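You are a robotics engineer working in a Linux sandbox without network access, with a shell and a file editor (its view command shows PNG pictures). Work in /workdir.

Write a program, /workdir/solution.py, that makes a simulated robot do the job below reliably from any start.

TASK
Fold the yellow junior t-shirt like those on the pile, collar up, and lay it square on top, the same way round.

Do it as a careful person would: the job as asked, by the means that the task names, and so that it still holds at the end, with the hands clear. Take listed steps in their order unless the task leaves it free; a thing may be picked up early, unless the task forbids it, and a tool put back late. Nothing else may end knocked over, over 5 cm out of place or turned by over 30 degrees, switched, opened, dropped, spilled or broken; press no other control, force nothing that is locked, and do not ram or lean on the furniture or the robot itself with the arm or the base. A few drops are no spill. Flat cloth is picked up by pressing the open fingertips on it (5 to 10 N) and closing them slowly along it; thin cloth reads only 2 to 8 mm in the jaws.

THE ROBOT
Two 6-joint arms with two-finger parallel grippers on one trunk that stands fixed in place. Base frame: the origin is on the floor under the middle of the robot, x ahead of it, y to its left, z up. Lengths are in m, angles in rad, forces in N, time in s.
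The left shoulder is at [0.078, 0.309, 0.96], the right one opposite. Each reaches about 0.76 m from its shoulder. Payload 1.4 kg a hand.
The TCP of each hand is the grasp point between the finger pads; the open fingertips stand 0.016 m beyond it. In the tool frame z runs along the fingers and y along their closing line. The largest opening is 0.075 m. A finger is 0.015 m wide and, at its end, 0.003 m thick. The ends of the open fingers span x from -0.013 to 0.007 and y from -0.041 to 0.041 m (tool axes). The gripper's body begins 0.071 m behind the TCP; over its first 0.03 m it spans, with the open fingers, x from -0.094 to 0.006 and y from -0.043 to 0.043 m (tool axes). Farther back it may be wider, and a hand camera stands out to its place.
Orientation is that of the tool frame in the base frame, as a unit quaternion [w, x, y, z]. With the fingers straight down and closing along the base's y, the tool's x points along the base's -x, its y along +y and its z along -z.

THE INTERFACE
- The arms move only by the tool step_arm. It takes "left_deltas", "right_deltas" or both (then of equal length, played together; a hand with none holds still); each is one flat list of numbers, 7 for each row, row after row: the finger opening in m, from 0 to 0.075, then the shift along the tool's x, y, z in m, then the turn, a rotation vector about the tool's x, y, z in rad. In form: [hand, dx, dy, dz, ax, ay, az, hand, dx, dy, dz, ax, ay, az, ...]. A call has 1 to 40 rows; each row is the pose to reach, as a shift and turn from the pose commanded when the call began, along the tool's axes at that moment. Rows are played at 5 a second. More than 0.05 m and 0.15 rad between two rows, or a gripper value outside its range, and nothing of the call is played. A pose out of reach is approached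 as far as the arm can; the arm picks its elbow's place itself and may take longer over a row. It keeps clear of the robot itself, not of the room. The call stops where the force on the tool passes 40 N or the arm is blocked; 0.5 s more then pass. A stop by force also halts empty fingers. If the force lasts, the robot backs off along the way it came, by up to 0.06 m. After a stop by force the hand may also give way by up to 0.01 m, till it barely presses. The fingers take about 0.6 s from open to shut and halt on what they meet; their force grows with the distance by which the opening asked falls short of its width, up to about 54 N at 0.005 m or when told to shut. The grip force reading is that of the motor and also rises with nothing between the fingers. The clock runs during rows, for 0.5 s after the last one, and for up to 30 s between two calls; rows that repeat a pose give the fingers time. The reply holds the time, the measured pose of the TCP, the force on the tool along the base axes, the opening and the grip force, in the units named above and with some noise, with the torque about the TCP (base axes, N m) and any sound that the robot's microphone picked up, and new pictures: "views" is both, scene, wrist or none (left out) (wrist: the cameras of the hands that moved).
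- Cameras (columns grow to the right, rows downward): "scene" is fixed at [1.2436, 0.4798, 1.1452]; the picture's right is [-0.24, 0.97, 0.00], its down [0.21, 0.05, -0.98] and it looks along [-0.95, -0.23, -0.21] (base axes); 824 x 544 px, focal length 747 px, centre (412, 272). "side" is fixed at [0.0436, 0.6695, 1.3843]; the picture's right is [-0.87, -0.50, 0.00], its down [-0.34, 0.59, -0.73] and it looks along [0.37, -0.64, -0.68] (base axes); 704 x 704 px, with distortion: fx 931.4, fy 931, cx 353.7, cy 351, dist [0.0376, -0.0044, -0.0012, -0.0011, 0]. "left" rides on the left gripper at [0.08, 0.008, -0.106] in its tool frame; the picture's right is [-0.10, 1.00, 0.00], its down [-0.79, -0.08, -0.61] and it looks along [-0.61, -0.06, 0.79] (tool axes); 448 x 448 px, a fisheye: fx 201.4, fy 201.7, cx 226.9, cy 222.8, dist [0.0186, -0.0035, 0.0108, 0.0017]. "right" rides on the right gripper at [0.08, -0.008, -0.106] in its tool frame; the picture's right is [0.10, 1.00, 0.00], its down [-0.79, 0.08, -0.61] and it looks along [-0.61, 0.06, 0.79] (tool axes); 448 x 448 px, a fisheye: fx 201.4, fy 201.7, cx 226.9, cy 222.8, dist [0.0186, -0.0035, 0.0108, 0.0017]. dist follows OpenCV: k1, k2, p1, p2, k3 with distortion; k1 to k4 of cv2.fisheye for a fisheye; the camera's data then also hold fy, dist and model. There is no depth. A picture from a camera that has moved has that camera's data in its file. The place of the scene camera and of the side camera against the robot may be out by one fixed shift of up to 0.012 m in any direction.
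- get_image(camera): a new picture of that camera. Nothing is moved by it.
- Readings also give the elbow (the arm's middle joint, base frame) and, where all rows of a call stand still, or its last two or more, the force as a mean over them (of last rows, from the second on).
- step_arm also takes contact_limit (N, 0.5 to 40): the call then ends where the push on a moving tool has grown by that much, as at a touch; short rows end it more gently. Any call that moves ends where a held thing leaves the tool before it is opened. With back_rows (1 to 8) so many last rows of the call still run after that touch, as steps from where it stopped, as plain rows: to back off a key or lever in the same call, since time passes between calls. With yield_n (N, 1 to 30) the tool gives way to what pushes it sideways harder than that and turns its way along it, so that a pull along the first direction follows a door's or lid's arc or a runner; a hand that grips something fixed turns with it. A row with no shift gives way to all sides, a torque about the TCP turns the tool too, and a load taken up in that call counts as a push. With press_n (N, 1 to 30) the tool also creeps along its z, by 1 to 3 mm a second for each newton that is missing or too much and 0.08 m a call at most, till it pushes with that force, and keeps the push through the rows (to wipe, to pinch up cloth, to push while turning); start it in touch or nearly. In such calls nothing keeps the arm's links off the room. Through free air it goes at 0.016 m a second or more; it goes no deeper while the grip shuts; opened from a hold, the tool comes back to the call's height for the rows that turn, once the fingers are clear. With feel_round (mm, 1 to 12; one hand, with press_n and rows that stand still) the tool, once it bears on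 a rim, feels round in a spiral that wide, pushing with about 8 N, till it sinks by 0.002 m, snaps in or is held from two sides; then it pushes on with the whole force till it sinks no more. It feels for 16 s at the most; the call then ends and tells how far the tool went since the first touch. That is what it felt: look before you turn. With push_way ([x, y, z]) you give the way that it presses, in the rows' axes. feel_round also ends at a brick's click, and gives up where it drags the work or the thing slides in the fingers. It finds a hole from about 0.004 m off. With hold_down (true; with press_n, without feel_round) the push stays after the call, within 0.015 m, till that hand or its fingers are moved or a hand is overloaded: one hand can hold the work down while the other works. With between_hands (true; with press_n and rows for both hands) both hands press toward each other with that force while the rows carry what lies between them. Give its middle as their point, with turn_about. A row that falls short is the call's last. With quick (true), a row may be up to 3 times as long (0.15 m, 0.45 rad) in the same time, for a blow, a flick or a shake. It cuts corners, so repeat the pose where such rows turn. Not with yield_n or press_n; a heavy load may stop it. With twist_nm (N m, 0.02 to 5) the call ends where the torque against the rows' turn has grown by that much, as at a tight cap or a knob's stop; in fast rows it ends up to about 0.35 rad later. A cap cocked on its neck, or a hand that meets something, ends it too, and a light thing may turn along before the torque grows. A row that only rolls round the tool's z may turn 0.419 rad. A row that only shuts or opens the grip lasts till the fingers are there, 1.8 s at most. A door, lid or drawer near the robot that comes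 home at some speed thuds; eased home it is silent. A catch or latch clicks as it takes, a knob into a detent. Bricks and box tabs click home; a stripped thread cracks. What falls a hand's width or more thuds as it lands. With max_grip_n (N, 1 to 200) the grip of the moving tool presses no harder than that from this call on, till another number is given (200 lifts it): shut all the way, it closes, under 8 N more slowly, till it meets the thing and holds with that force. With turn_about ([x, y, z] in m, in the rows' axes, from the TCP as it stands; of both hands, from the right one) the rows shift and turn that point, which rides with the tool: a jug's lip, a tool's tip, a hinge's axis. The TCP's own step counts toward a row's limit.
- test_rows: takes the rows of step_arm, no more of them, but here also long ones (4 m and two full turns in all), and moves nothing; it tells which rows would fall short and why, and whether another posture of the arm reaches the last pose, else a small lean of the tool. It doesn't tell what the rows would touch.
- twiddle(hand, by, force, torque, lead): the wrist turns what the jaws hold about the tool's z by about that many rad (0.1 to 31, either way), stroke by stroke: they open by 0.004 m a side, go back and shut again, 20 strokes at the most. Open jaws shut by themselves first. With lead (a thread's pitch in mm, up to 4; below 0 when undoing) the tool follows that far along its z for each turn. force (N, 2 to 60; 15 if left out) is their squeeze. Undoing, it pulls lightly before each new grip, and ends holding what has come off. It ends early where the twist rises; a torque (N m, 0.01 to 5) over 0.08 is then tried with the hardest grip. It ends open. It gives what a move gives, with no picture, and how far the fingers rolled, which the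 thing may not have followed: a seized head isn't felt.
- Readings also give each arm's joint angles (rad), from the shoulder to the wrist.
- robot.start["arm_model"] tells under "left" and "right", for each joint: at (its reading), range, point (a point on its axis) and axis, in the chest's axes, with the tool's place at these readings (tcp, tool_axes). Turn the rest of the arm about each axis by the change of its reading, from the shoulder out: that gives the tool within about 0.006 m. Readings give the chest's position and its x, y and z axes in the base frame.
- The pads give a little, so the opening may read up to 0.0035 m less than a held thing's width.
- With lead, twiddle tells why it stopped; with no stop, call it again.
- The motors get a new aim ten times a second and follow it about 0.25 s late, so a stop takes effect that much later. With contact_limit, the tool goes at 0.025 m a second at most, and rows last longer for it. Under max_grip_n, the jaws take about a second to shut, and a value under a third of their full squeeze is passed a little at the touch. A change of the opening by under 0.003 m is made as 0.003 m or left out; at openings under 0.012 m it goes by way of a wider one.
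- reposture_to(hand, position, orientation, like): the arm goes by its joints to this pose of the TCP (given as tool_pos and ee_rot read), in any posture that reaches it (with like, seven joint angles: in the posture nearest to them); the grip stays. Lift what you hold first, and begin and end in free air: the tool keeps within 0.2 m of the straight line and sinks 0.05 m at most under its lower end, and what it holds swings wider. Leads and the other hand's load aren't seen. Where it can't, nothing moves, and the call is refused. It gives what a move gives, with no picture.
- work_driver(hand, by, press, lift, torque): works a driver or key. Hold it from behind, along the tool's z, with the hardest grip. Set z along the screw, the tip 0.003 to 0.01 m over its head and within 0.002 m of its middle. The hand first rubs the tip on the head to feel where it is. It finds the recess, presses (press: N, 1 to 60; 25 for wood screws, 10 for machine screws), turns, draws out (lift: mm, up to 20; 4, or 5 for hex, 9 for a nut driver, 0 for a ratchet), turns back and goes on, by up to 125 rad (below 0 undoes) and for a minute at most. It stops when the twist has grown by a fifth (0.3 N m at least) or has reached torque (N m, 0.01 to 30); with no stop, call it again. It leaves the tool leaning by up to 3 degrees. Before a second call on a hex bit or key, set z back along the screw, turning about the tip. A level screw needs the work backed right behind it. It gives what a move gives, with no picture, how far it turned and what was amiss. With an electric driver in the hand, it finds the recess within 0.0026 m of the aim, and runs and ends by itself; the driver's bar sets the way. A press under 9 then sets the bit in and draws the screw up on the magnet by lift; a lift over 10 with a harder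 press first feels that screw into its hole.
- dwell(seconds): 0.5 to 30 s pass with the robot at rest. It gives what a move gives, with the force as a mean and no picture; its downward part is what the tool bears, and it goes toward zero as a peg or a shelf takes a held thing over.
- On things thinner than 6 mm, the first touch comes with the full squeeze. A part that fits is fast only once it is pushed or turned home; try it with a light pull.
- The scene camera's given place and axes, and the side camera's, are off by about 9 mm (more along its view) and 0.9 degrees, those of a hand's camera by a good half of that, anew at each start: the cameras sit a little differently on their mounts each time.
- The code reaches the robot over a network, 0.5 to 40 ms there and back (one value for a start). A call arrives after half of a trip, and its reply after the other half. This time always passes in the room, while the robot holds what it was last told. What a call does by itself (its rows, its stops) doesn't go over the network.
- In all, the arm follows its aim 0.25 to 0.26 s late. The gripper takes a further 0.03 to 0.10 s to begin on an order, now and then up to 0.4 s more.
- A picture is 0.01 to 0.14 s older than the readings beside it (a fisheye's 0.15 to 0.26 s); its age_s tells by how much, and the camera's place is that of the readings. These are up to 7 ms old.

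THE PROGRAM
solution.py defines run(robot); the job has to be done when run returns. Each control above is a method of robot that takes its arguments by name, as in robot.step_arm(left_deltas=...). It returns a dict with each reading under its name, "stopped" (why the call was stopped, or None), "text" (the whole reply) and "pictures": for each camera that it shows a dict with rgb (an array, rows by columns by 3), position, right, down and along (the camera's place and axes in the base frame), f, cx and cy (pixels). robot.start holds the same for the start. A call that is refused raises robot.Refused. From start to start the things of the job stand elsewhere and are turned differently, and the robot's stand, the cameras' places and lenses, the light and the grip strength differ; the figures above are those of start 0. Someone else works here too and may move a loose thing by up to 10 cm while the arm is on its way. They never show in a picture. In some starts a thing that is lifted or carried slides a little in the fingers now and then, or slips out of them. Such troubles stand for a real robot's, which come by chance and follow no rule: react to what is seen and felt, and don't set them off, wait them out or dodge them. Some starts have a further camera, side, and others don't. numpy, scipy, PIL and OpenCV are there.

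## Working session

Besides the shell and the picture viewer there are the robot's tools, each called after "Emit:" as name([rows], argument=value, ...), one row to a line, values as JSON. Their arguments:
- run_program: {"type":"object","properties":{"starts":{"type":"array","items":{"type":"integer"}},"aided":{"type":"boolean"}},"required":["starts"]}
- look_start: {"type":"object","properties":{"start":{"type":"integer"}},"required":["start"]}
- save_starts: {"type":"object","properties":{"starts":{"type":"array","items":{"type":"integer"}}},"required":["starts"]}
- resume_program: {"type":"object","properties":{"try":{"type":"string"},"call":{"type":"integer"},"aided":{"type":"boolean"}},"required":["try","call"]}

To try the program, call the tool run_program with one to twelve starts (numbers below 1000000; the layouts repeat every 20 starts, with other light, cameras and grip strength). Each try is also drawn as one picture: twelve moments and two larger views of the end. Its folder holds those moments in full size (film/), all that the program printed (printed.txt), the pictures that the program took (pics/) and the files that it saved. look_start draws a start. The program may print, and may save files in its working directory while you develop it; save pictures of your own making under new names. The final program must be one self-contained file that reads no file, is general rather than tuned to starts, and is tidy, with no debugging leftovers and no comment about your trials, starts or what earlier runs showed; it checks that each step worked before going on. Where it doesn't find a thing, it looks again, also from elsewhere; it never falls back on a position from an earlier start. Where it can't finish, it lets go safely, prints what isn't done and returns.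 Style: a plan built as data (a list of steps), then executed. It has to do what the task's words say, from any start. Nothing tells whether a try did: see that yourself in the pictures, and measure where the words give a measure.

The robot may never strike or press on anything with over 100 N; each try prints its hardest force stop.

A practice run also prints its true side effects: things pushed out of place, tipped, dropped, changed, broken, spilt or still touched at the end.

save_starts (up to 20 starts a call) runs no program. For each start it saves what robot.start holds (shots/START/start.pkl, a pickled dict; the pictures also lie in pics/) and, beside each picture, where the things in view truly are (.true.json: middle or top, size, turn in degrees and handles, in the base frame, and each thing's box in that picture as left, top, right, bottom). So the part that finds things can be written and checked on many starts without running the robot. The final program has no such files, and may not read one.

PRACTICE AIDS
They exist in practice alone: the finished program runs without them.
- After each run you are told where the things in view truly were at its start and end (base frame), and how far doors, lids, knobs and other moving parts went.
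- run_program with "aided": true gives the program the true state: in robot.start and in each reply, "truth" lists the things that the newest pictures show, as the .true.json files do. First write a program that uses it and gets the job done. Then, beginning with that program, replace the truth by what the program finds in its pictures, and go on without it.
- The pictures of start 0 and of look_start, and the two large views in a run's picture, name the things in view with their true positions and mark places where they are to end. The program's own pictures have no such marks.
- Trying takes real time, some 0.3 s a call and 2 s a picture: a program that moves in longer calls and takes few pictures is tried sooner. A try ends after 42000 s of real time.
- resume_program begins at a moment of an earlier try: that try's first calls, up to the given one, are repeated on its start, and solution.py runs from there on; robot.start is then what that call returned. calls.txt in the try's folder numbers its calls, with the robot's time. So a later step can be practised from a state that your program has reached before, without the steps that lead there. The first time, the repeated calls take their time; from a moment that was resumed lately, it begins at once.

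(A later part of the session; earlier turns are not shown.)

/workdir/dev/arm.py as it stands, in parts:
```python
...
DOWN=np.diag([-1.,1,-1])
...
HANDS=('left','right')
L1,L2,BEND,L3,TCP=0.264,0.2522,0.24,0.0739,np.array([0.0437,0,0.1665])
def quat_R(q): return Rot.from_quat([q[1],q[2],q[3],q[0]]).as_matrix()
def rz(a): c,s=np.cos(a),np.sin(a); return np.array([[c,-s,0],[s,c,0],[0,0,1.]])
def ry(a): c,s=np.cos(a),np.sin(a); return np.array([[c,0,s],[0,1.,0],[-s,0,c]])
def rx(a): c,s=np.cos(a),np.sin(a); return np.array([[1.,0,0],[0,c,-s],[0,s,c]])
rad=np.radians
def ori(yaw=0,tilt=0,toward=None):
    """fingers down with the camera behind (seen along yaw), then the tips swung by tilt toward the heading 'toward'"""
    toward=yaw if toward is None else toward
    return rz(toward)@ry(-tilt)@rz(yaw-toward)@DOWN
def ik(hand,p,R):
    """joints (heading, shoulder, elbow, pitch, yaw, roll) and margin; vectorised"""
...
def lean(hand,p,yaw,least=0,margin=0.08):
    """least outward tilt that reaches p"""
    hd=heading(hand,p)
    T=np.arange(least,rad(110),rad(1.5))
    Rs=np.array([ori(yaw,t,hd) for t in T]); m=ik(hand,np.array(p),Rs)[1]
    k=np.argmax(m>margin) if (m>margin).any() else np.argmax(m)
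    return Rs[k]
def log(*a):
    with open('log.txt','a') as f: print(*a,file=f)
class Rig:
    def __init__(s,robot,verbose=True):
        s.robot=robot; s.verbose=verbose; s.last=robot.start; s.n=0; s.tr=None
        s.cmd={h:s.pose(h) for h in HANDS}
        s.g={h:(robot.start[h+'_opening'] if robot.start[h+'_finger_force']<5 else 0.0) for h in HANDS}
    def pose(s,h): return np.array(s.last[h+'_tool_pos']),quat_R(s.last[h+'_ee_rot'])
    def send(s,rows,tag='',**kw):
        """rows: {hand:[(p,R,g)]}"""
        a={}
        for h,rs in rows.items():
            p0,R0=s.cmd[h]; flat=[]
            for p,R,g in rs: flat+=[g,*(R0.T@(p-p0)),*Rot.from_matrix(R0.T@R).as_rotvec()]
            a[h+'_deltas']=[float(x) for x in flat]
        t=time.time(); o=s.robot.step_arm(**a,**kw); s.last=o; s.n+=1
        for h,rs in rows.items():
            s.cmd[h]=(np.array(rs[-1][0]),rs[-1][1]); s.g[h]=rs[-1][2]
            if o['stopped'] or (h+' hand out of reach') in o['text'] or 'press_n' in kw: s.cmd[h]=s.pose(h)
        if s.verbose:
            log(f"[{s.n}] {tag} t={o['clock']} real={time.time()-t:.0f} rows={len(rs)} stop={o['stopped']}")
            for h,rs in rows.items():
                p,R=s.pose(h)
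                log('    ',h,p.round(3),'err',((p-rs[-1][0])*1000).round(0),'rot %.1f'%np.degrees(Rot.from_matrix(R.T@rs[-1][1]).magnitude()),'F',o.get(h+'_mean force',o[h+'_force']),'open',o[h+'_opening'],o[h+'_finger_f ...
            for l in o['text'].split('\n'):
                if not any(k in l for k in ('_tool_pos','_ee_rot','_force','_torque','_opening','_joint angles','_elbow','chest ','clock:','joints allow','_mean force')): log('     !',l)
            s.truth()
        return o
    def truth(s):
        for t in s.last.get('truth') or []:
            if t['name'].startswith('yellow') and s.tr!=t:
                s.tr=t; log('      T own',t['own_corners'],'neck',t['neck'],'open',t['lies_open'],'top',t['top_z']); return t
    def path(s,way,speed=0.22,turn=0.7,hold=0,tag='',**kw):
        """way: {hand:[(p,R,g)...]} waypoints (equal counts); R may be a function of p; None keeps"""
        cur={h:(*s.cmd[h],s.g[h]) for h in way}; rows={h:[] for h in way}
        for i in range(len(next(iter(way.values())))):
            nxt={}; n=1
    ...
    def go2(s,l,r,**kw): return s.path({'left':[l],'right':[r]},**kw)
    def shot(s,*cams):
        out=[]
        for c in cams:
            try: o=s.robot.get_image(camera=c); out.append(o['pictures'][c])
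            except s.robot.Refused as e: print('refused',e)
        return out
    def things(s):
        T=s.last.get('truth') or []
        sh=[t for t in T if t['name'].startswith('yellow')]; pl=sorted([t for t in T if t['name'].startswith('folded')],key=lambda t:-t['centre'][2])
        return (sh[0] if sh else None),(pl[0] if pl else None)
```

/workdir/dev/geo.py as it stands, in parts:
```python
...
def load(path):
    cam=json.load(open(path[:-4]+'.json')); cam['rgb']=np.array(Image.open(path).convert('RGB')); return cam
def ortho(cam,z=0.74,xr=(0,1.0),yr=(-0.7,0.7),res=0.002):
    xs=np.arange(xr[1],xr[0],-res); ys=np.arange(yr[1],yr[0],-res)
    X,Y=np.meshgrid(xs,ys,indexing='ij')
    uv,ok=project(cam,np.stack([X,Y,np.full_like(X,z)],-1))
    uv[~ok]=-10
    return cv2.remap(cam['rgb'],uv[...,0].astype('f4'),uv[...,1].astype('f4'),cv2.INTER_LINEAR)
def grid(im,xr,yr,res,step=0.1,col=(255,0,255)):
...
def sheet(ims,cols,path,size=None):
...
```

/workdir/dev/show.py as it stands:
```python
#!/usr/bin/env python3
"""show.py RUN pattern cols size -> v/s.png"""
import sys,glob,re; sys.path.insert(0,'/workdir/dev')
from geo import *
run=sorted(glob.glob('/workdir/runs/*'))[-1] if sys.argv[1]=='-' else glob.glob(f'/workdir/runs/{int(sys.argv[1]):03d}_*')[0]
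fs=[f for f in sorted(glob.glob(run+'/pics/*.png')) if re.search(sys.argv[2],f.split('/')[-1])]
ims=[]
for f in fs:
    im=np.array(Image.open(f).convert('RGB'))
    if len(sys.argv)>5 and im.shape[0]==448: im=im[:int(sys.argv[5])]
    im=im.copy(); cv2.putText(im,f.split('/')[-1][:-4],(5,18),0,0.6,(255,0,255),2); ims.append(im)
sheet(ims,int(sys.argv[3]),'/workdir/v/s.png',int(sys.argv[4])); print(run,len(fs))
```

View /workdir/v/s.png

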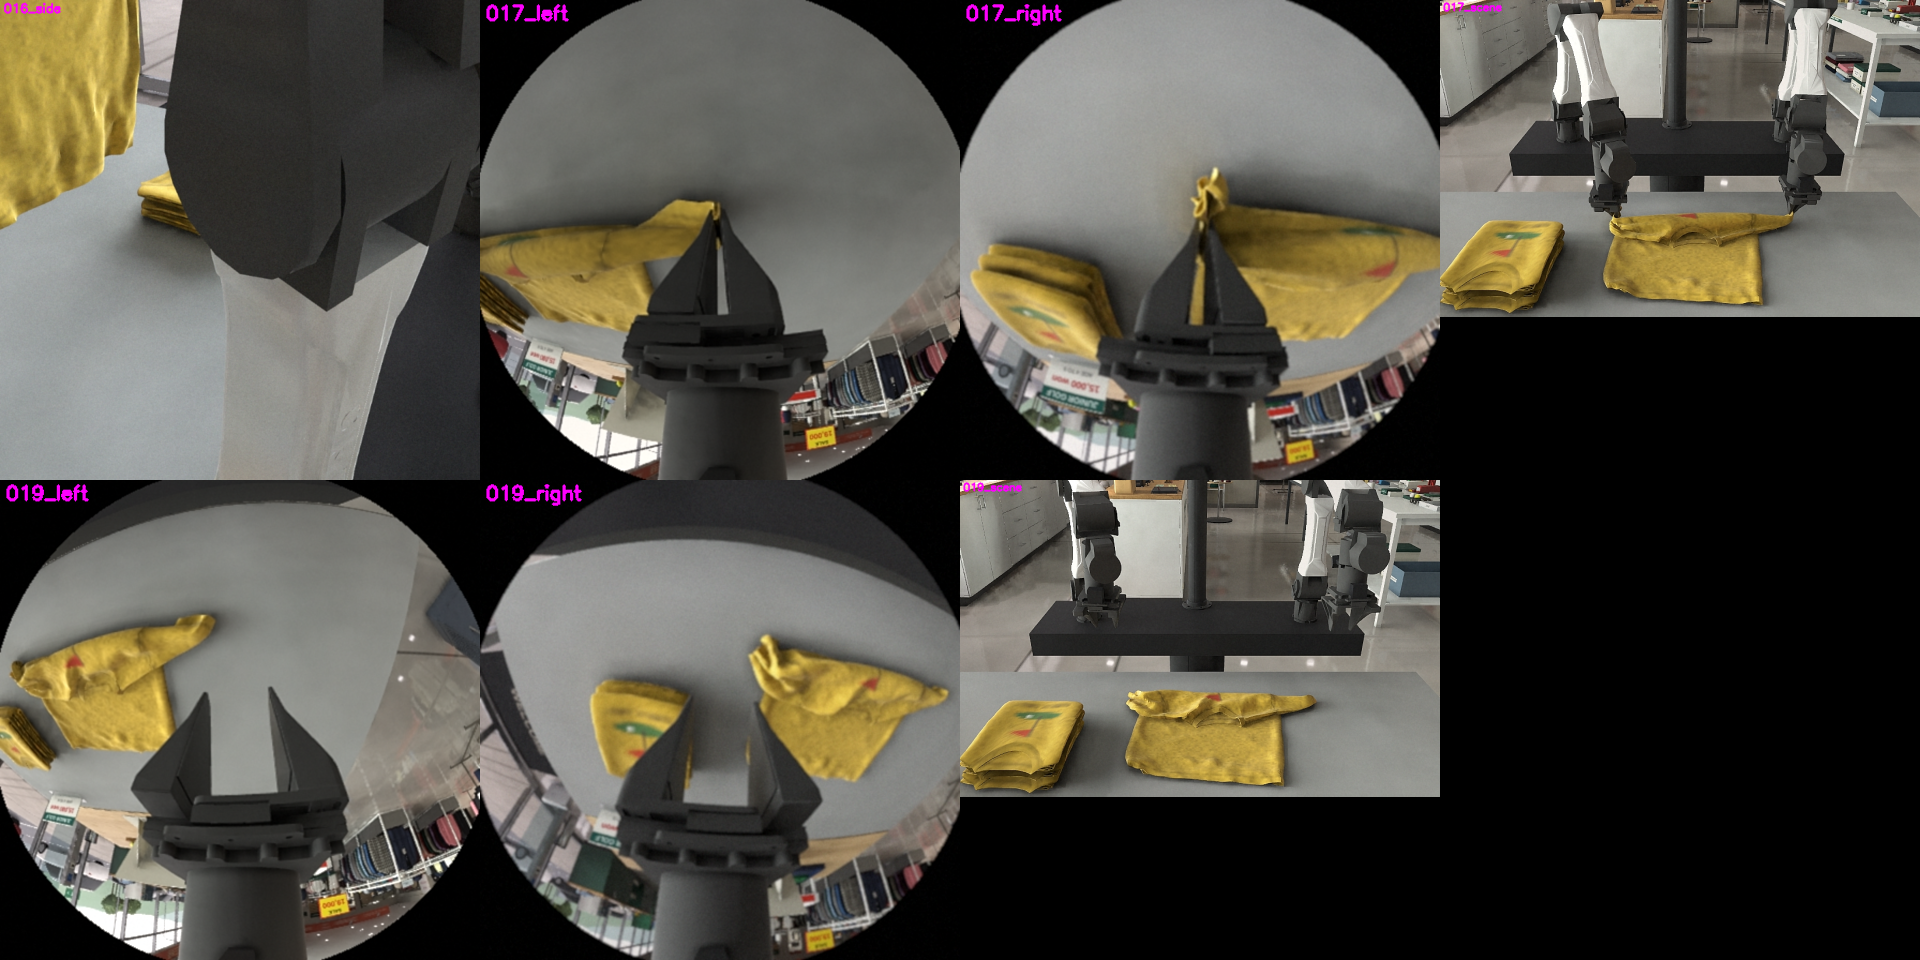

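```bash
cd /workdir; python3 - <<'EOF'
s=open('dev/arm.py').read()
s=s.replace("L1,L2,BEND,L3,TCP=0.264,0.2522,0.24,0.0739,np.array([0.0437,0,0.1665])","TIP=np.array([-0.003,0,0.016])\nL1,L2,BEND,L3,TCP=0.264,0.2522,0.24,0.0739,np.array([0.0437,0,0.1665])+TIP\nTABLE=0.738")
s=s.replace("def pose(s,h): return np.array(s.last[h+'_tool_pos']),quat_R(s.last[h+'_ee_rot'])",
"""def pose(s,h):
        R=quat_R(s.last[h+'_ee_rot']); return np.array(s.last[h+'_tool_pos'])+R@TIP,R
    def keep(s):
        import pickle
        with open('state.pkl','ab') as f: pickle.dump((s.last['clock'],s.pose('left')[0],s.pose('right')[0],s.cmd,s.g),f)
    def restore(s):
        import pickle,glob
        if s.last.get('clock',0)==0: return
        best=(1e9,)
        for fn in glob.glob('/workdir/runs/*/state.pkl'):
            with open(fn,'rb') as f:
                while 1:
                    try: e=pickle.load(f)
                    except EOFError: break
                    d=abs(e[0]-s.last['clock'])*0.002+np.linalg.norm(e[1]-s.pose('left')[0])+np.linalg.norm(e[2]-s.pose('right')[0])
                    if d<best[0]: best=(d,e,fn)
        if best[0]<0.012: s.cmd,s.g=best[1][3],best[1][4]; log('restored',best[0],best[2])
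        else: log('NOT restored',best[0])
    def jump(s,h,p,R):
        q=Rot.from_matrix(R).as_quat(); t=time.time(); c=s.last['clock']
        o=s.robot.reposture_to(hand=h,position=[float(x) for x in np.array(p)-R@TIP],orientation=[float(q[i]) for i in (3,0,1,2)])
        s.last=o; s.cmd[h]=(np.array(p,float),R); s.keep()
        log('jump',h,'dt',round(o['clock']-c,1),'real',round(time.time()-t),((s.pose(h)[0]-p)*1000).round(0),o['stopped'])
        return o
    def pinch(s,spots,g=0.04,depth=0.02,views='wrist',z=TABLE,above=0.05):
        s.path({h:[([*p[:2],z+above],R,g)] for h,(p,R) in spots.items()},tag='hover')
        s.path({h:[([*p[:2],z+0.015],R,g),([*p[:2],z-depth],R,g)] for h,(p,R) in spots.items()},speed=0.1,tag='press',views=views)
        n=4
        s.send({h:[(np.array([*p[:2],z-depth+0.001*k]),R,max(0,g*(1-k/n))) for k in range(1,n+3)] for h,(p,R) in spots.items()},'close',views=views)""")
s=s.replace("flat+=[g,*(R0.T@(p-p0)),","flat+=[g,*(R0.T@(p-R@TIP-p0+R0@TIP)),")
s=s.replace("else 0.0) for h in HANDS}","else 0.0) for h in HANDS}\n        s.restore()")
s=s.replace("        if s.verbose:\n","        s.keep()\n        if s.verbose:\n")
s=s.replace("def log(*a):",'''def grip_ori(hand,p,yaw,side=True,margin=0.12,zs=(-0.025,0.05)):
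    """orientation near 'fingers down' with yaw, leaning about the closing line first"""
    C=[(abs(a)+2.5*abs(b),rz(yaw)@ry(-a)@rx(b)@DOWN) for a in rad(np.arange(-50,39,2.)) for b in rad(np.arange(-40,41,4.) if side else [0])]
    Rs=np.array([c[1] for c in C]); cost=np.array([c[0] for c in C])
    m=np.minimum.reduce([ik(hand,np.array([p[0],p[1],p[2]+dz]),Rs)[1] for dz in zs])
    k=np.argmin(cost+20*np.maximum(0,margin-m)); log('   grip_ori',hand,np.round(p,3),'cost %.2f margin %.2f'%(cost[k],m[k]))
    return Rs[k]
def log(*a):''')
open('dev/arm.py','w').write(s)
EOF
cat > solution.py <<'EOF'
import sys; sys.path.insert(0,'/workdir/dev')
from arm import *
def run(robot):
    r=Rig(robot); sh,pl=r.things()
    h0,h1=np.array([0.58, 0.154, 0.742]),np.array([0.536, -0.129, 0.742])
    a=h0+[-0.005,0.003,0]; b=h1+[-0.005,-0.003,0]
    Ra=grip_ori('left',a,rad(-9)); Rb=grip_ori('right',b,rad(-9))
    r.jump('left',a+[0,0,0.1],Ra); r.jump('right',b+[0,0,0.1],Rb)
    r.pinch({'left':(a,Ra),'right':(b,Rb)})
    def both(x,z,t,y0=0.06,w=0.15,g=0): return ([x,y0+w,z],ori(0,rad(t)),g),([x,y0-w,z],ori(0,rad(t)),g)
    W=[both(.52,.85,20,y0=.03,w=.14),both(.47,1.0,35),both(.5,1.25,75)]
    r.path({'left':[w[0] for w in W],'right':[w[1] for w in W]},views='both',hold=2)
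    W=[both(.62,1.20,75),both(.62,1.13,65),both(.48,.97,35),both(.33,.82,5),both(.24,.765,5)]
    r.path({'left':[w[0] for w in W],'right':[w[1] for w in W]},views='both')
    r.go2(*both(.24,.765,5,g=0.04))
    r.go2(*both(.36,.95,5,g=0.04,w=.18),views='both')
    r.shot('side')
EOF
```

```text
(no output)
```

Emit:
resume_program(try="005_start16", call=16, aided=true)

```text
start 16: the program ran to its end; ended at 69 s after 10 calls; force stops 0; side effects: none; picture: runs/006_start16/film.png
truly, at the start (base frame, m): yellow junior t-shirt middle [0.409, -0.032, 0.77], its own corners (two of the hem, then the upper outer ends) [[0.375, -0.045, 0.742], [0.421, -0.053, 0.742], [0.47, -0.1, 0.741], [0.378, 0.058, 0.741]], the middle of its top edge [0.466, 0.0, 0.741], 21% lying open; folded yellow t-shirt middle [0.485, -0.338, 0.792], turned -94.0 degrees; folded yellow t-shirt middle [0.484, -0.34, 0.771], turned -92.0 degrees; folded yellow t-shirt middle [0.49, -0.347, 0.75], turned -95.0 degrees
truly, at the end (base frame, m): yellow junior t-shirt middle [0.424, 0.037, 0.745], its own corners (two of the hem, then the upper outer ends) [[0.237, 0.204, 0.764], [0.262, -0.09, 0.758], [0.514, -0.19, 0.748], [0.558, 0.199, 0.763]], the middle of its top edge [0.614, 0.035, 0.742], 87% lying open; folded yellow t-shirt middle [0.485, -0.338, 0.792], turned -94.0 degrees; folded yellow t-shirt middle [0.484, -0.34, 0.771], turned -92.0 degrees; folded yellow t-shirt middle [0.49, -0.347, 0.75], turned -95.0 degrees
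```

```bash
cd /workdir; cat $(ls -d runs/* | tail -1)/log.txt; dev/show.py - '^0' 5 380
```

```text
NOT restored 1000000000.0
   grip_ori left [0.575 0.157 0.742] cost 0.24 margin 0.13
   grip_ori right [ 0.531 -0.132  0.742] cost 0.10 margin 0.13
jump left dt 1.1 real 1 [-6.  2. -6.] None
jump right dt 1.6 real 1 [3. 4. 9.] None
[1] hover t=54.9 real=1 rows=2 stop=None
     left [0.582 0.155 0.803] err [ 7. -2. 15.] rot 2.2 F [-1.6, -0.9, 1.4] open 0.04 0.0
     right [ 0.525 -0.131  0.774] err [ -6.   1. -14.] rot 2.2 F [9.7, 3.5, 0.0] open 0.04 0.0
      T own [[0.58, 0.154, 0.742], [0.536, -0.129, 0.748], [0.319, -0.16, 0.748], [0.316, 0.27, 0.748]] neck [0.395, 0.044, 0.746] open 0.62 top 0.781
[2] press t=56.2 real=6 rows=4 stop=None
     left [0.586 0.154 0.742] err [11. -3. 24.] rot 2.6 F [0.7, 0.0, 4.8] open 0.04 0.0
     right [ 0.534 -0.129  0.744] err [ 3.  3. 26.] rot 1.2 F [-2.0, -0.7, 6.8] open 0.0398 0.1
      T own [[0.586, 0.152, 0.742], [0.539, -0.129, 0.742], [0.319, -0.16, 0.748], [0.316, 0.27, 0.748]] neck [0.395, 0.044, 0.746] open 0.63 top 0.781
[3] close t=57.9 real=12 rows=6 stop=None
     left [0.586 0.152 0.741] err [11. -5. 17.] rot 2.6 F [3.7, -1.3, 4.2] open 0.0024 9.2
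     right [ 0.538 -0.124  0.745] err [ 7.  8. 21.] rot 2.2 F [-3.1, -0.3, 5.1] open 0.0032 11.4
      T own [[0.582, 0.149, 0.741], [0.543, -0.129, 0.743], [0.319, -0.16, 0.748], [0.316, 0.271, 0.747]] neck [0.398, 0.045, 0.746] open 0.63 top 0.78
[4]  t=61.7 real=20 rows=16 stop=None
     left [0.502 0.205 1.238] err [  2.  -5. -12.] rot 2.3 F [-1.07, 0.61, -3.51] open 0.0024 8.4
     right [ 0.506 -0.084  1.236] err [  6.   6. -14.] rot 2.1 F [-0.2, -0.31, -2.51] open 0.0032 11.2
      T own [[0.494, 0.203, 1.247], [0.513, -0.087, 1.232], [0.494, -0.131, 0.894], [0.51, 0.209, 0.889]] neck [0.466, 0.074, 0.821] open 0.18 top 1.252
[5]  t=65.8 real=21 rows=18 stop=None
     left [0.248 0.206 0.767] err [ 8. -4.  2.] rot 1.3 F [3.2, -1.1, -1.1] open 0.0024 9.1
     right [ 0.241 -0.087  0.765] err [1. 3. 0.] rot 1.6 F [2.5, 2.2, -1.0] open 0.0032 11.5
      T own [[0.245, 0.203, 0.764], [0.254, -0.097, 0.762], [0.514, -0.19, 0.748], [0.558, 0.199, 0.763]] neck [0.614, 0.035, 0.742] open 0.85 top 0.775
[6]  t=66.8 real=5 rows=1 stop=None
     left [0.245 0.208 0.767] err [ 5. -2.  2.] rot 0.8 F [0.76, 0.2, -0.49] open 0.0404 0.0
     right [ 0.238 -0.092  0.763] err [-2. -2. -2.] rot 0.8 F [2.17, 1.88, -0.93] open 0.04 0.0
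      T own [[0.237, 0.204, 0.764], [0.262, -0.09, 0.758], [0.514, -0.19, 0.748], [0.558, 0.199, 0.763]] neck [0.614, 0.035, 0.742] open 0.87 top 0.77
[7]  t=68.5 real=5 rows=6 stop=None
     left [0.359 0.241 0.949] err [-1.  1. -1.] rot 0.4 F [-2.4, -0.1, -2.7] open 0.0404 0.0
     right [ 0.358 -0.121  0.951] err [-2. -1.  1.] rot 0.6 F [-6.4, -2.7, -2.8] open 0.04 0.0
/workdir/runs/006_start16 15
```

View /workdir/v/s.png

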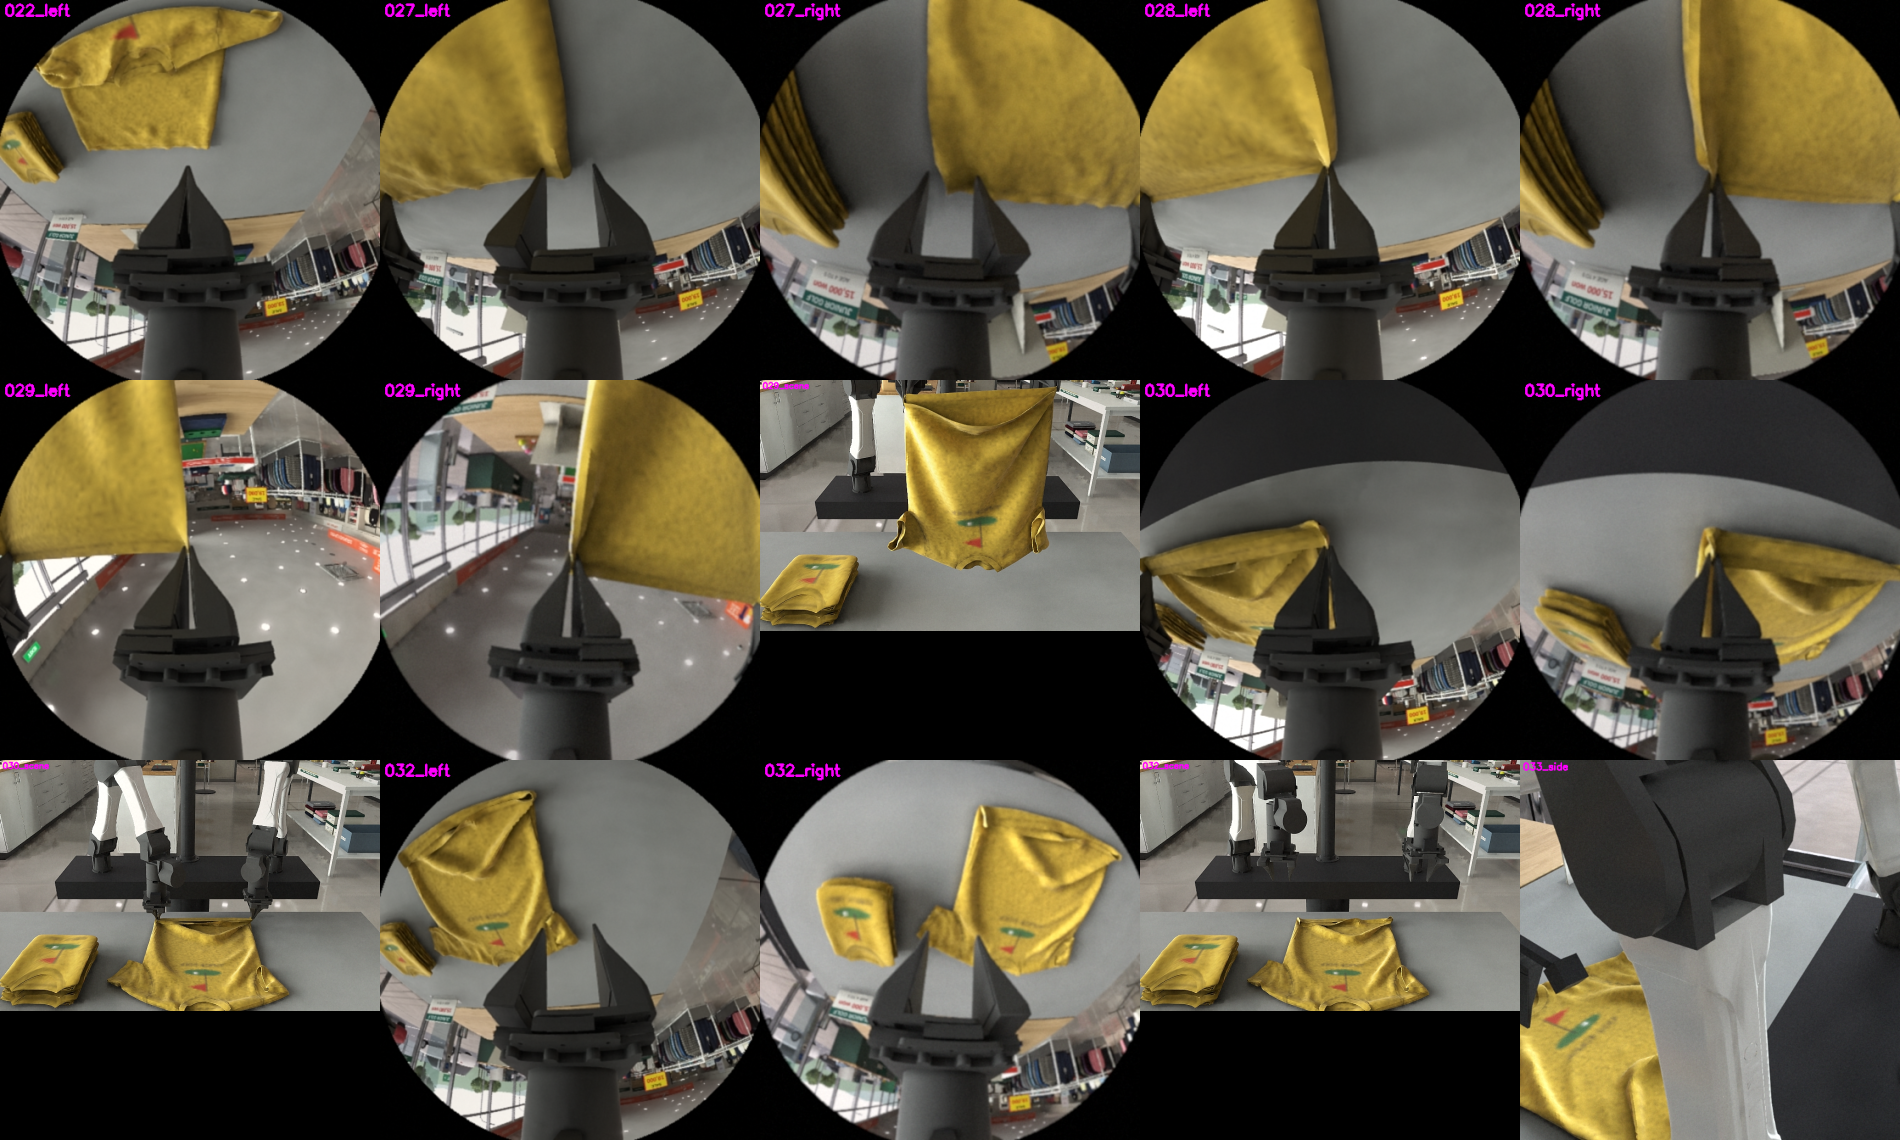

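```bash
cd /workdir
cat > dev/top.py <<'EOF'
#!/usr/bin/env python3
"""top.py RUN regex x0 x1 y0 y1 res cols [z] -> v/s.png"""
import sys,glob,re; sys.path.insert(0,'/workdir/dev')
from geo import *
run=sorted(glob.glob('/workdir/runs/*'))[-1] if sys.argv[1]=='-' else glob.glob(f'/workdir/runs/{int(sys.argv[1]):03d}_*')[0]
fs=[f for f in sorted(glob.glob(run+'/pics/*.png')) if re.search(sys.argv[2],f.split('/')[-1])]
x0,x1,y0,y1,res=map(float,sys.argv[3:8]); ims=[]; z=float(sys.argv[9]) if len(sys.argv)>9 else 0.742
for f in fs:
    im=grid(ortho(load(f),z,(x0,x1),(y0,y1),res),(x0,x1),(y0,y1),res); cv2.putText(im,f.split('/')[-1][:-4],(25,30),0,0.6,(255,0,255),2); ims.append(im)
sheet(ims,int(sys.argv[8]),'/workdir/v/s.png'); print(run,len(fs))
EOF
chmod +x dev/top.py; dev/top.py 6 '032' 0.15 0.7 -0.3 0.35 0.0011 3
```

```text
/workdir/runs/006_start16 3
```

View /workdir/v/s.png

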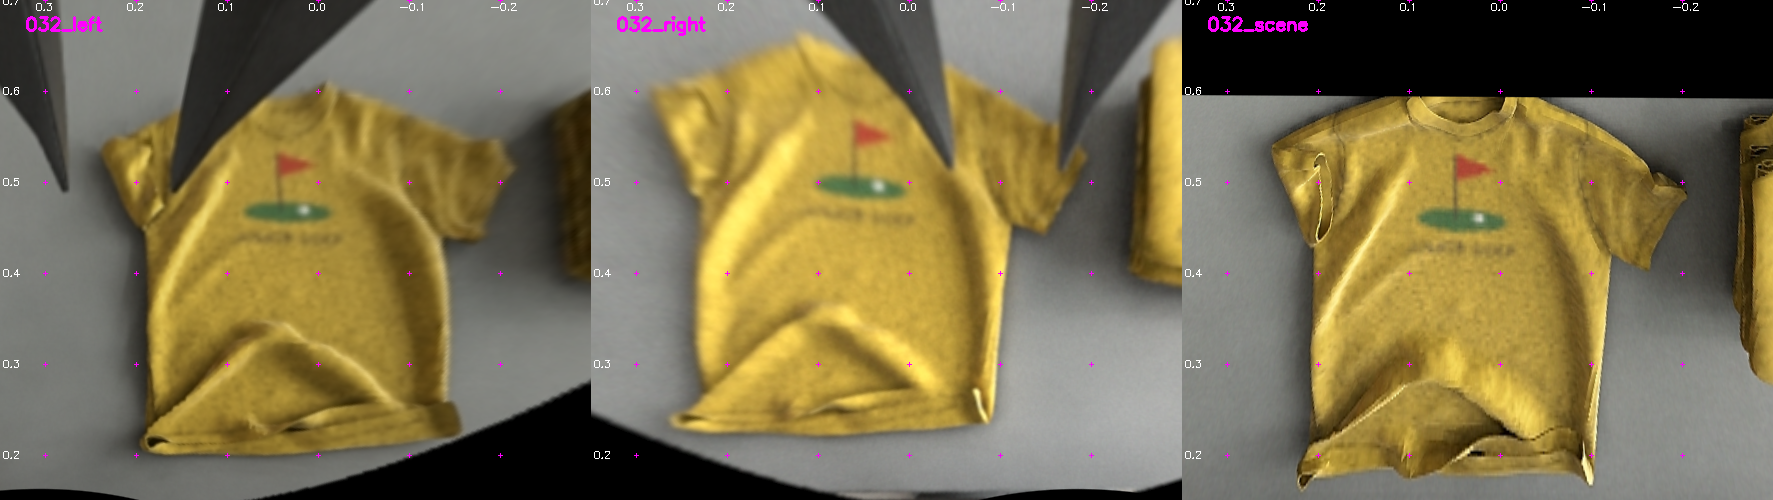

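```bash
cd /workdir; cat >> dev/arm.py <<'EOF'
def unit(a): return np.array([np.cos(a),np.sin(a),0.])
def edge_pinch(r,spots,g=0.045,inset=0.02,depth=0.02,z=TABLE,views='wrist',jump=True):
    """spots {hand:(edge point, outward angle, yaw)}; the inner finger stays 'inset' inside the edge"""
    S={}
    for h,(p,out,yaw) in spots.items():
        n=unit(out); p=np.array([p[0],p[1],z]); inner=p-n*inset; c=inner+n*g/2
        S[h]=(c,inner,grip_ori(h,c,yaw))
    for h,(c,i,R) in S.items():
        if jump: r.jump(h,c+[0,0,0.09],R)
    r.path({h:[(c+[0,0,0.025],R,g)] for h,(c,i,R) in S.items()},tag='hover',hold=1)
    off={h:(r.pose(h)[0]-r.cmd[h][0])*[1,1,0] for h in S}
    r.path({h:[(c-off[h]+[0,0,-depth],R,g)] for h,(c,i,R) in S.items()},speed=0.1,tag='press',views=views)
    n=5
    r.send({h:[(c-off[h]+(i-c)*min(1,k/n)+[0,0,-depth+0.001*k],R,max(0,g*(1-k/n))) for k in range(1,n+3)] for h,(c,i,R) in S.items()},'close',views=views)
def hang_ori(h,p,yaw,least=0): return lean(h,np.array(p,float),yaw,least,0.15)
EOF
cat > solution.py <<'EOF'
import sys; sys.path.insert(0,'/workdir/dev')
from arm import *
def run(robot):
    r=Rig(robot)
    r.jump('right',[.25,-.25,.92],ori(0))
    edge_pinch(r,{'left':((0.572,-0.105),rad(-25),rad(-100)),'right':((0.265,-0.108),rad(-92),rad(0))})
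    def both(x,z,t,ang=90,y0=0.06,w=0.172,g=0):
        d=unit(rad(ang))*w; c=np.array([x,y0,z])
        return (c+d,ori(rad(ang-90),rad(t),0),g),(c-d,ori(rad(ang-10)*0,rad(t),0),g)
    W=[both(.42,.85,10,ang=30,y0=-.03,w=.16),both(.45,.95,30,ang=70,y0=.03),both(.47,1.05,45),both(.5,1.22,75)]
    r.path({'left':[w[0] for w in W],'right':[w[1] for w in W]},views='both',hold=2)
    W=[both(.66,1.17,75),both(.66,1.11,65),both(.50,.96,35),both(.35,.82,5),both(.27,.755,5)]
    r.path({'left':[w[0] for w in W],'right':[w[1] for w in W]},views='both')
    r.go2(*both(.27,.755,5,g=0.04))
    r.go2(*both(.42,.95,5,g=0.0,w=.18),views='both')
EOF
```

```text
(no output)
```

Emit:
resume_program(try="006_start16", call=26, aided=true)

```text
start 16: the program ran to its end; ended at 82 s after 10 calls; force stops 0; side effects: none; picture: runs/007_start16/film.png
truly, at the start (base frame, m): yellow junior t-shirt middle [0.409, -0.032, 0.77], its own corners (two of the hem, then the upper outer ends) [[0.375, -0.045, 0.742], [0.421, -0.053, 0.742], [0.47, -0.1, 0.741], [0.378, 0.058, 0.741]], the middle of its top edge [0.466, 0.0, 0.741], 21% lying open; folded yellow t-shirt middle [0.485, -0.338, 0.792], turned -94.0 degrees; folded yellow t-shirt middle [0.484, -0.34, 0.771], turned -92.0 degrees; folded yellow t-shirt middle [0.49, -0.347, 0.75], turned -95.0 degrees
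truly, at the end (base frame, m): yellow junior t-shirt middle [0.467, 0.091, 0.752], its own corners (two of the hem, then the upper outer ends) [[0.233, 0.167, 0.764], [0.407, -0.038, 0.755], [0.63, 0.042, 0.743], [0.554, 0.198, 0.761]], the middle of its top edge [0.618, 0.072, 0.752], 54% lying open; folded yellow t-shirt middle [0.485, -0.338, 0.792], turned -94.0 degrees; folded yellow t-shirt middle [0.484, -0.34, 0.771], turned -92.0 degrees; folded yellow t-shirt middle [0.49, -0.347, 0.75], turned -95.0 degrees
```

```bash
cd /workdir; cat $(ls -d runs/* | tail -1)/log.txt; dev/show.py - '^0.*(left|right|scene)' 5 380
```

```text
restored 0.0006339038182277472 /workdir/runs/006_start16/state.pkl
jump right dt 1.2 real 1 [ 1. -1.  1.] None
   grip_ori left [ 0.574 -0.106  0.738] cost 1.64 margin 0.14
   grip_ori right [ 0.265 -0.11   0.738] cost 0.00 margin 0.87
jump left dt 1.4 real 1 [-1.  0.  7.] None
jump right dt 1.0 real 1 [-1. -4.  1.] None
[1] hover t=73.3 real=2 rows=3 stop=None
     left [ 0.575 -0.109  0.774] err [ 1. -3. 11.] rot 0.7 F [-2.4, 1.1, 1.8] open 0.0454 0.2
     right [ 0.268 -0.109  0.766] err [3. 1. 3.] rot 0.8 F [-0.8, 0.2, 1.6] open 0.0452 0.0
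      T own [[0.237, 0.204, 0.764], [0.262, -0.09, 0.758], [0.514, -0.19, 0.748], [0.558, 0.199, 0.763]] neck [0.614, 0.035, 0.742] open 0.87 top 0.77
[2] press t=74.4 real=6 rows=3 stop=None
     left [ 0.581 -0.114  0.75 ] err [  8. -11.  32.] rot 3.4 F [-4.5, 2.1, 4.8] open 0.0454 0.0
     right [ 0.266 -0.11   0.743] err [ 4.  2. 25.] rot 0.5 F [-0.3, -2.4, 11.6] open 0.0448 0.1
     ! right hand out of reach, approached as far as the arm can: row 3 (row 3: the arm would meet the robot's body; short by 0.013 m and 0.0 rad)
      T own [[0.237, 0.204, 0.764], [0.263, -0.086, 0.751], [0.512, -0.194, 0.748], [0.558, 0.199, 0.763]] neck [0.614, 0.035, 0.742] open 0.87 top 0.768
[3] close t=75.7 real=9 rows=7 stop=None
     left [ 0.583 -0.115  0.748] err [ 30. -22.  23.] rot 4.7 F [2.6, -2.0, 3.2] open 0.0362 0.0
     right [ 0.267 -0.107  0.742] err [  4. -18.  17.] rot 1.1 F [0.6, -1.8, 11.5] open 0.0356 0.0
     ! right hand out of reach, approached as far as the arm can: row 1 (row 1: the arm would meet the robot's body; short by 0.024 m and 0.0 rad)
      T own [[0.237, 0.204, 0.764], [0.264, -0.088, 0.752], [0.512, -0.194, 0.748], [0.558, 0.199, 0.763]] neck [0.614, 0.035, 0.742] open 0.87 top 0.768
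[4]  t=77.2 real=11 rows=22 stop=None
     left [ 0.567 -0.03   0.776] err [  67. -262. -444.] rot 85.9 F [0.9, -1.8, -1.9] open 0.0016 49.9
     right [ 0.269 -0.116  0.796] err [-231.   -4. -424.] rot 69.7 F [0.9, -0.3, -2.3] open 0.0 38.6
     ! left hand out of reach, approached as far as the arm can: row 4 (row 4: the arm is stretched; short by 0.029 m and 0.14 rad)
      T own [[0.23, 0.193, 0.764], [0.295, -0.09, 0.755], [0.556, -0.114, 0.747], [0.554, 0.198, 0.761]] neck [0.616, 0.041, 0.742] open 0.75 top 0.803
[5]  t=79.0 real=11 rows=26 stop=None
     left [0.601 0.089 0.939] err [ 331. -143.  184.] rot 61.4 F [-4.5, 0.5, -3.1] open 0.0016 50.8
     right [ 0.279 -0.112  0.742] err [  9.   0. -13.] rot 1.8 F [0.1, 1.3, 3.6] open 0.0 38.3
     ! right hand out of reach, approached as far as the arm can: row 5 (row 5: the arm would meet the robot's body; short by 0.013 m and 0.0 rad)
      T own [[0.231, 0.172, 0.764], [0.396, -0.039, 0.756], [0.608, 0.04, 0.848], [0.554, 0.198, 0.761]] neck [0.611, 0.063, 0.783] open 0.51 top 0.929
[6]  t=80.3 real=7 rows=1 stop=None
     left [0.603 0.088 0.943] err [ 333. -144.  188.] rot 61.8 F [0.9, -0.3, -1.7] open 0.0396 0.0
     right [ 0.27  -0.119  0.748] err [ 0. -7. -7.] rot 1.2 F [2.1, 0.2, -2.1] open 0.04 0.1
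      T own [[0.233, 0.167, 0.764], [0.407, -0.038, 0.755], [0.63, 0.042, 0.744], [0.554, 0.198, 0.761]] neck [0.618, 0.072, 0.752] open 0.54 top 0.796
[7]  t=82.0 real=5 rows=6 stop=None
     left [0.571 0.073 1.144] err [ 151. -167.  194.] rot 64.2 F [-2.1, 1.2, 1.4] open 0.0 38.8
     right [ 0.395 -0.119  0.913] err [-25.   1. -37.] rot 0.9 F [-4.6, -1.9, -1.6] open 0.0 38.5
     ! left hand out of reach, approached as far as the arm can: row 5 (row 5: the arm can't take that pose from this posture; short by 0.034 m and 0.0 rad)
      T own [[0.233, 0.167, 0.764], [0.407, -0.038, 0.755], [0.63, 0.042, 0.743], [0.554, 0.198, 0.761]] neck [0.618, 0.072, 0.752] open 0.54 top 0.796
/workdir/runs/007_start16 13
```

View /workdir/v/s.png

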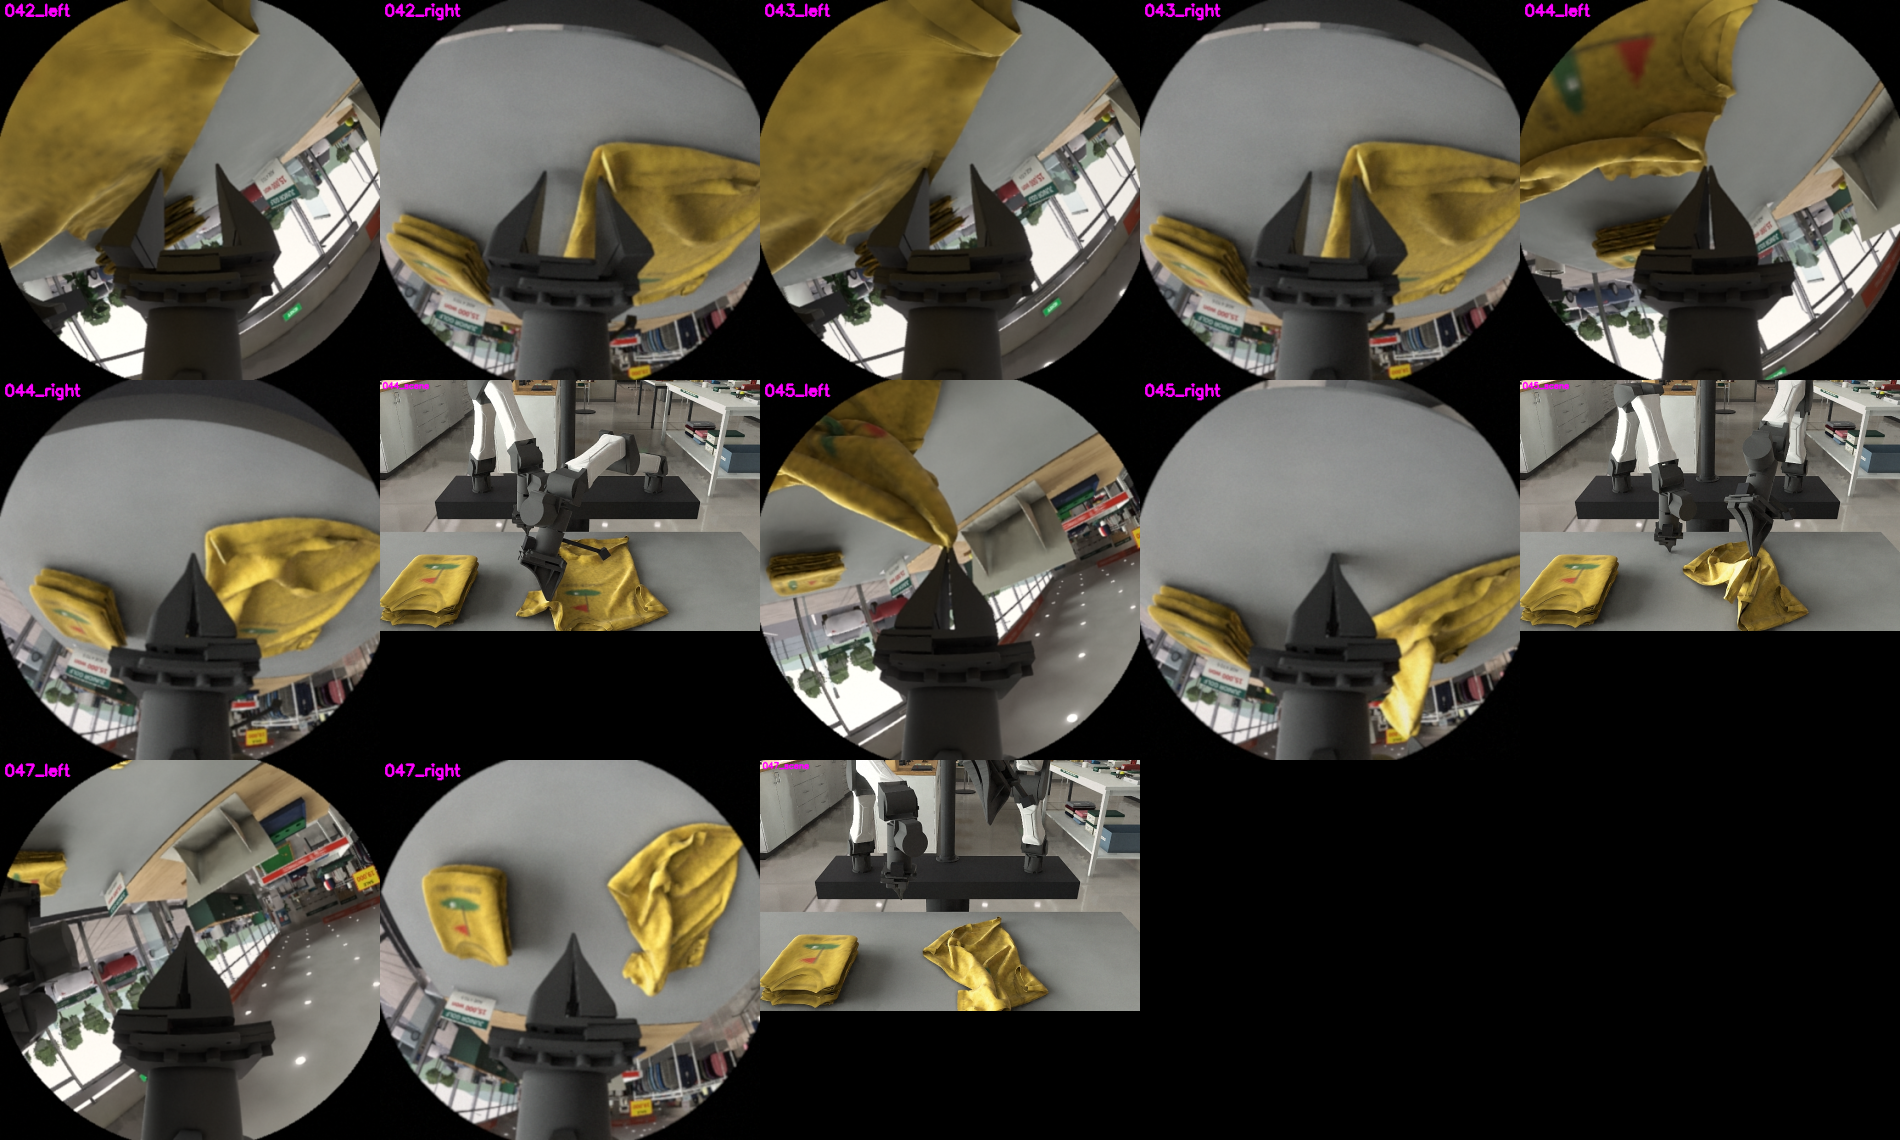

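```bash
cd /workdir
cat > solution.py <<'EOF'
import sys,pickle; sys.path.insert(0,'/workdir/dev')
from arm import *
def run(robot):
    r=Rig(robot)
    def test(h,p,R):
        p0,R0=r.cmd[h]
        row=[0.04,*(R0.T@(np.array(p)-R@TIP-p0+R0@TIP)),*Rot.from_matrix(R0.T@R).as_rotvec()]
        return robot.test_rows(**{h+'_deltas':[float(x) for x in row]})
    r.jump('right',[.35,-.35,.95],ori(0))
    r.jump('left',[.40,.25,.80],ori(0))
    t=time.time(); o=test('left',[.15,.25,.8],ori(0)); log(time.time()-t,o)
    for yaw,tilt in [(0,0),(0,-20),(0,20),(90,0),(-90,0),(-90,-20)]:
        R=ori(rad(yaw),rad(tilt),0)
        for y,z in [(.25,.72),(.25,.76),(.25,.82),(0.0,.72),(0.0,.82),(.5,.72)]:
            if ik('left',[.4,y,.82],R)[1]<0.03: continue
            r.jump('left',[.40,y,.82],R)
            res=[]
            lo,hi=0.05,0.4
            for i in range(6):
                x=(lo+hi)/2; o=test('left',[x,y,z],R)
                if 'short by' in o['text']: lo=x; why=o['text']
                else: hi=x
            log(yaw,tilt,y,z,'min x %.3f'%hi,'m %.2f'%ik('left',[lo,y,z],R)[1],why[:110])
EOF
```

```text
(no output)
```

Emit:
run_program(starts=[3])

```text
start 3: the program ran to its end; ended at 33 s after 206 calls; force stops 0; side effects: none; picture: runs/008_start3/film.png
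truly, at the start (base frame, m): yellow junior t-shirt middle [0.59, -0.16, 0.77], its own corners (two of the hem, then the upper outer ends) [[0.555, -0.171, 0.742], [0.601, -0.181, 0.742], [0.648, -0.231, 0.741], [0.563, -0.068, 0.741]], the middle of its top edge [0.648, -0.13, 0.741], 21% lying open; folded yellow t-shirt middle [0.514, -0.533, 0.792], turned -102.0 degrees; folded yellow t-shirt middle [0.512, -0.54, 0.771], turned -101.0 degrees
truly, at the end (base frame, m): yellow junior t-shirt middle [0.59, -0.16, 0.77], its own corners (two of the hem, then the upper outer ends) [[0.555, -0.171, 0.742], [0.601, -0.181, 0.742], [0.648, -0.231, 0.741], [0.563, -0.068, 0.741]], the middle of its top edge [0.648, -0.13, 0.741], 21% lying open; folded yellow t-shirt middle [0.514, -0.533, 0.792], turned -102.0 degrees; folded yellow t-shirt middle [0.512, -0.54, 0.771], turned -101.0 degrees; folded yellow t-shirt middle [0.517, -0.545, 0.75], turned -103.0 degrees
```

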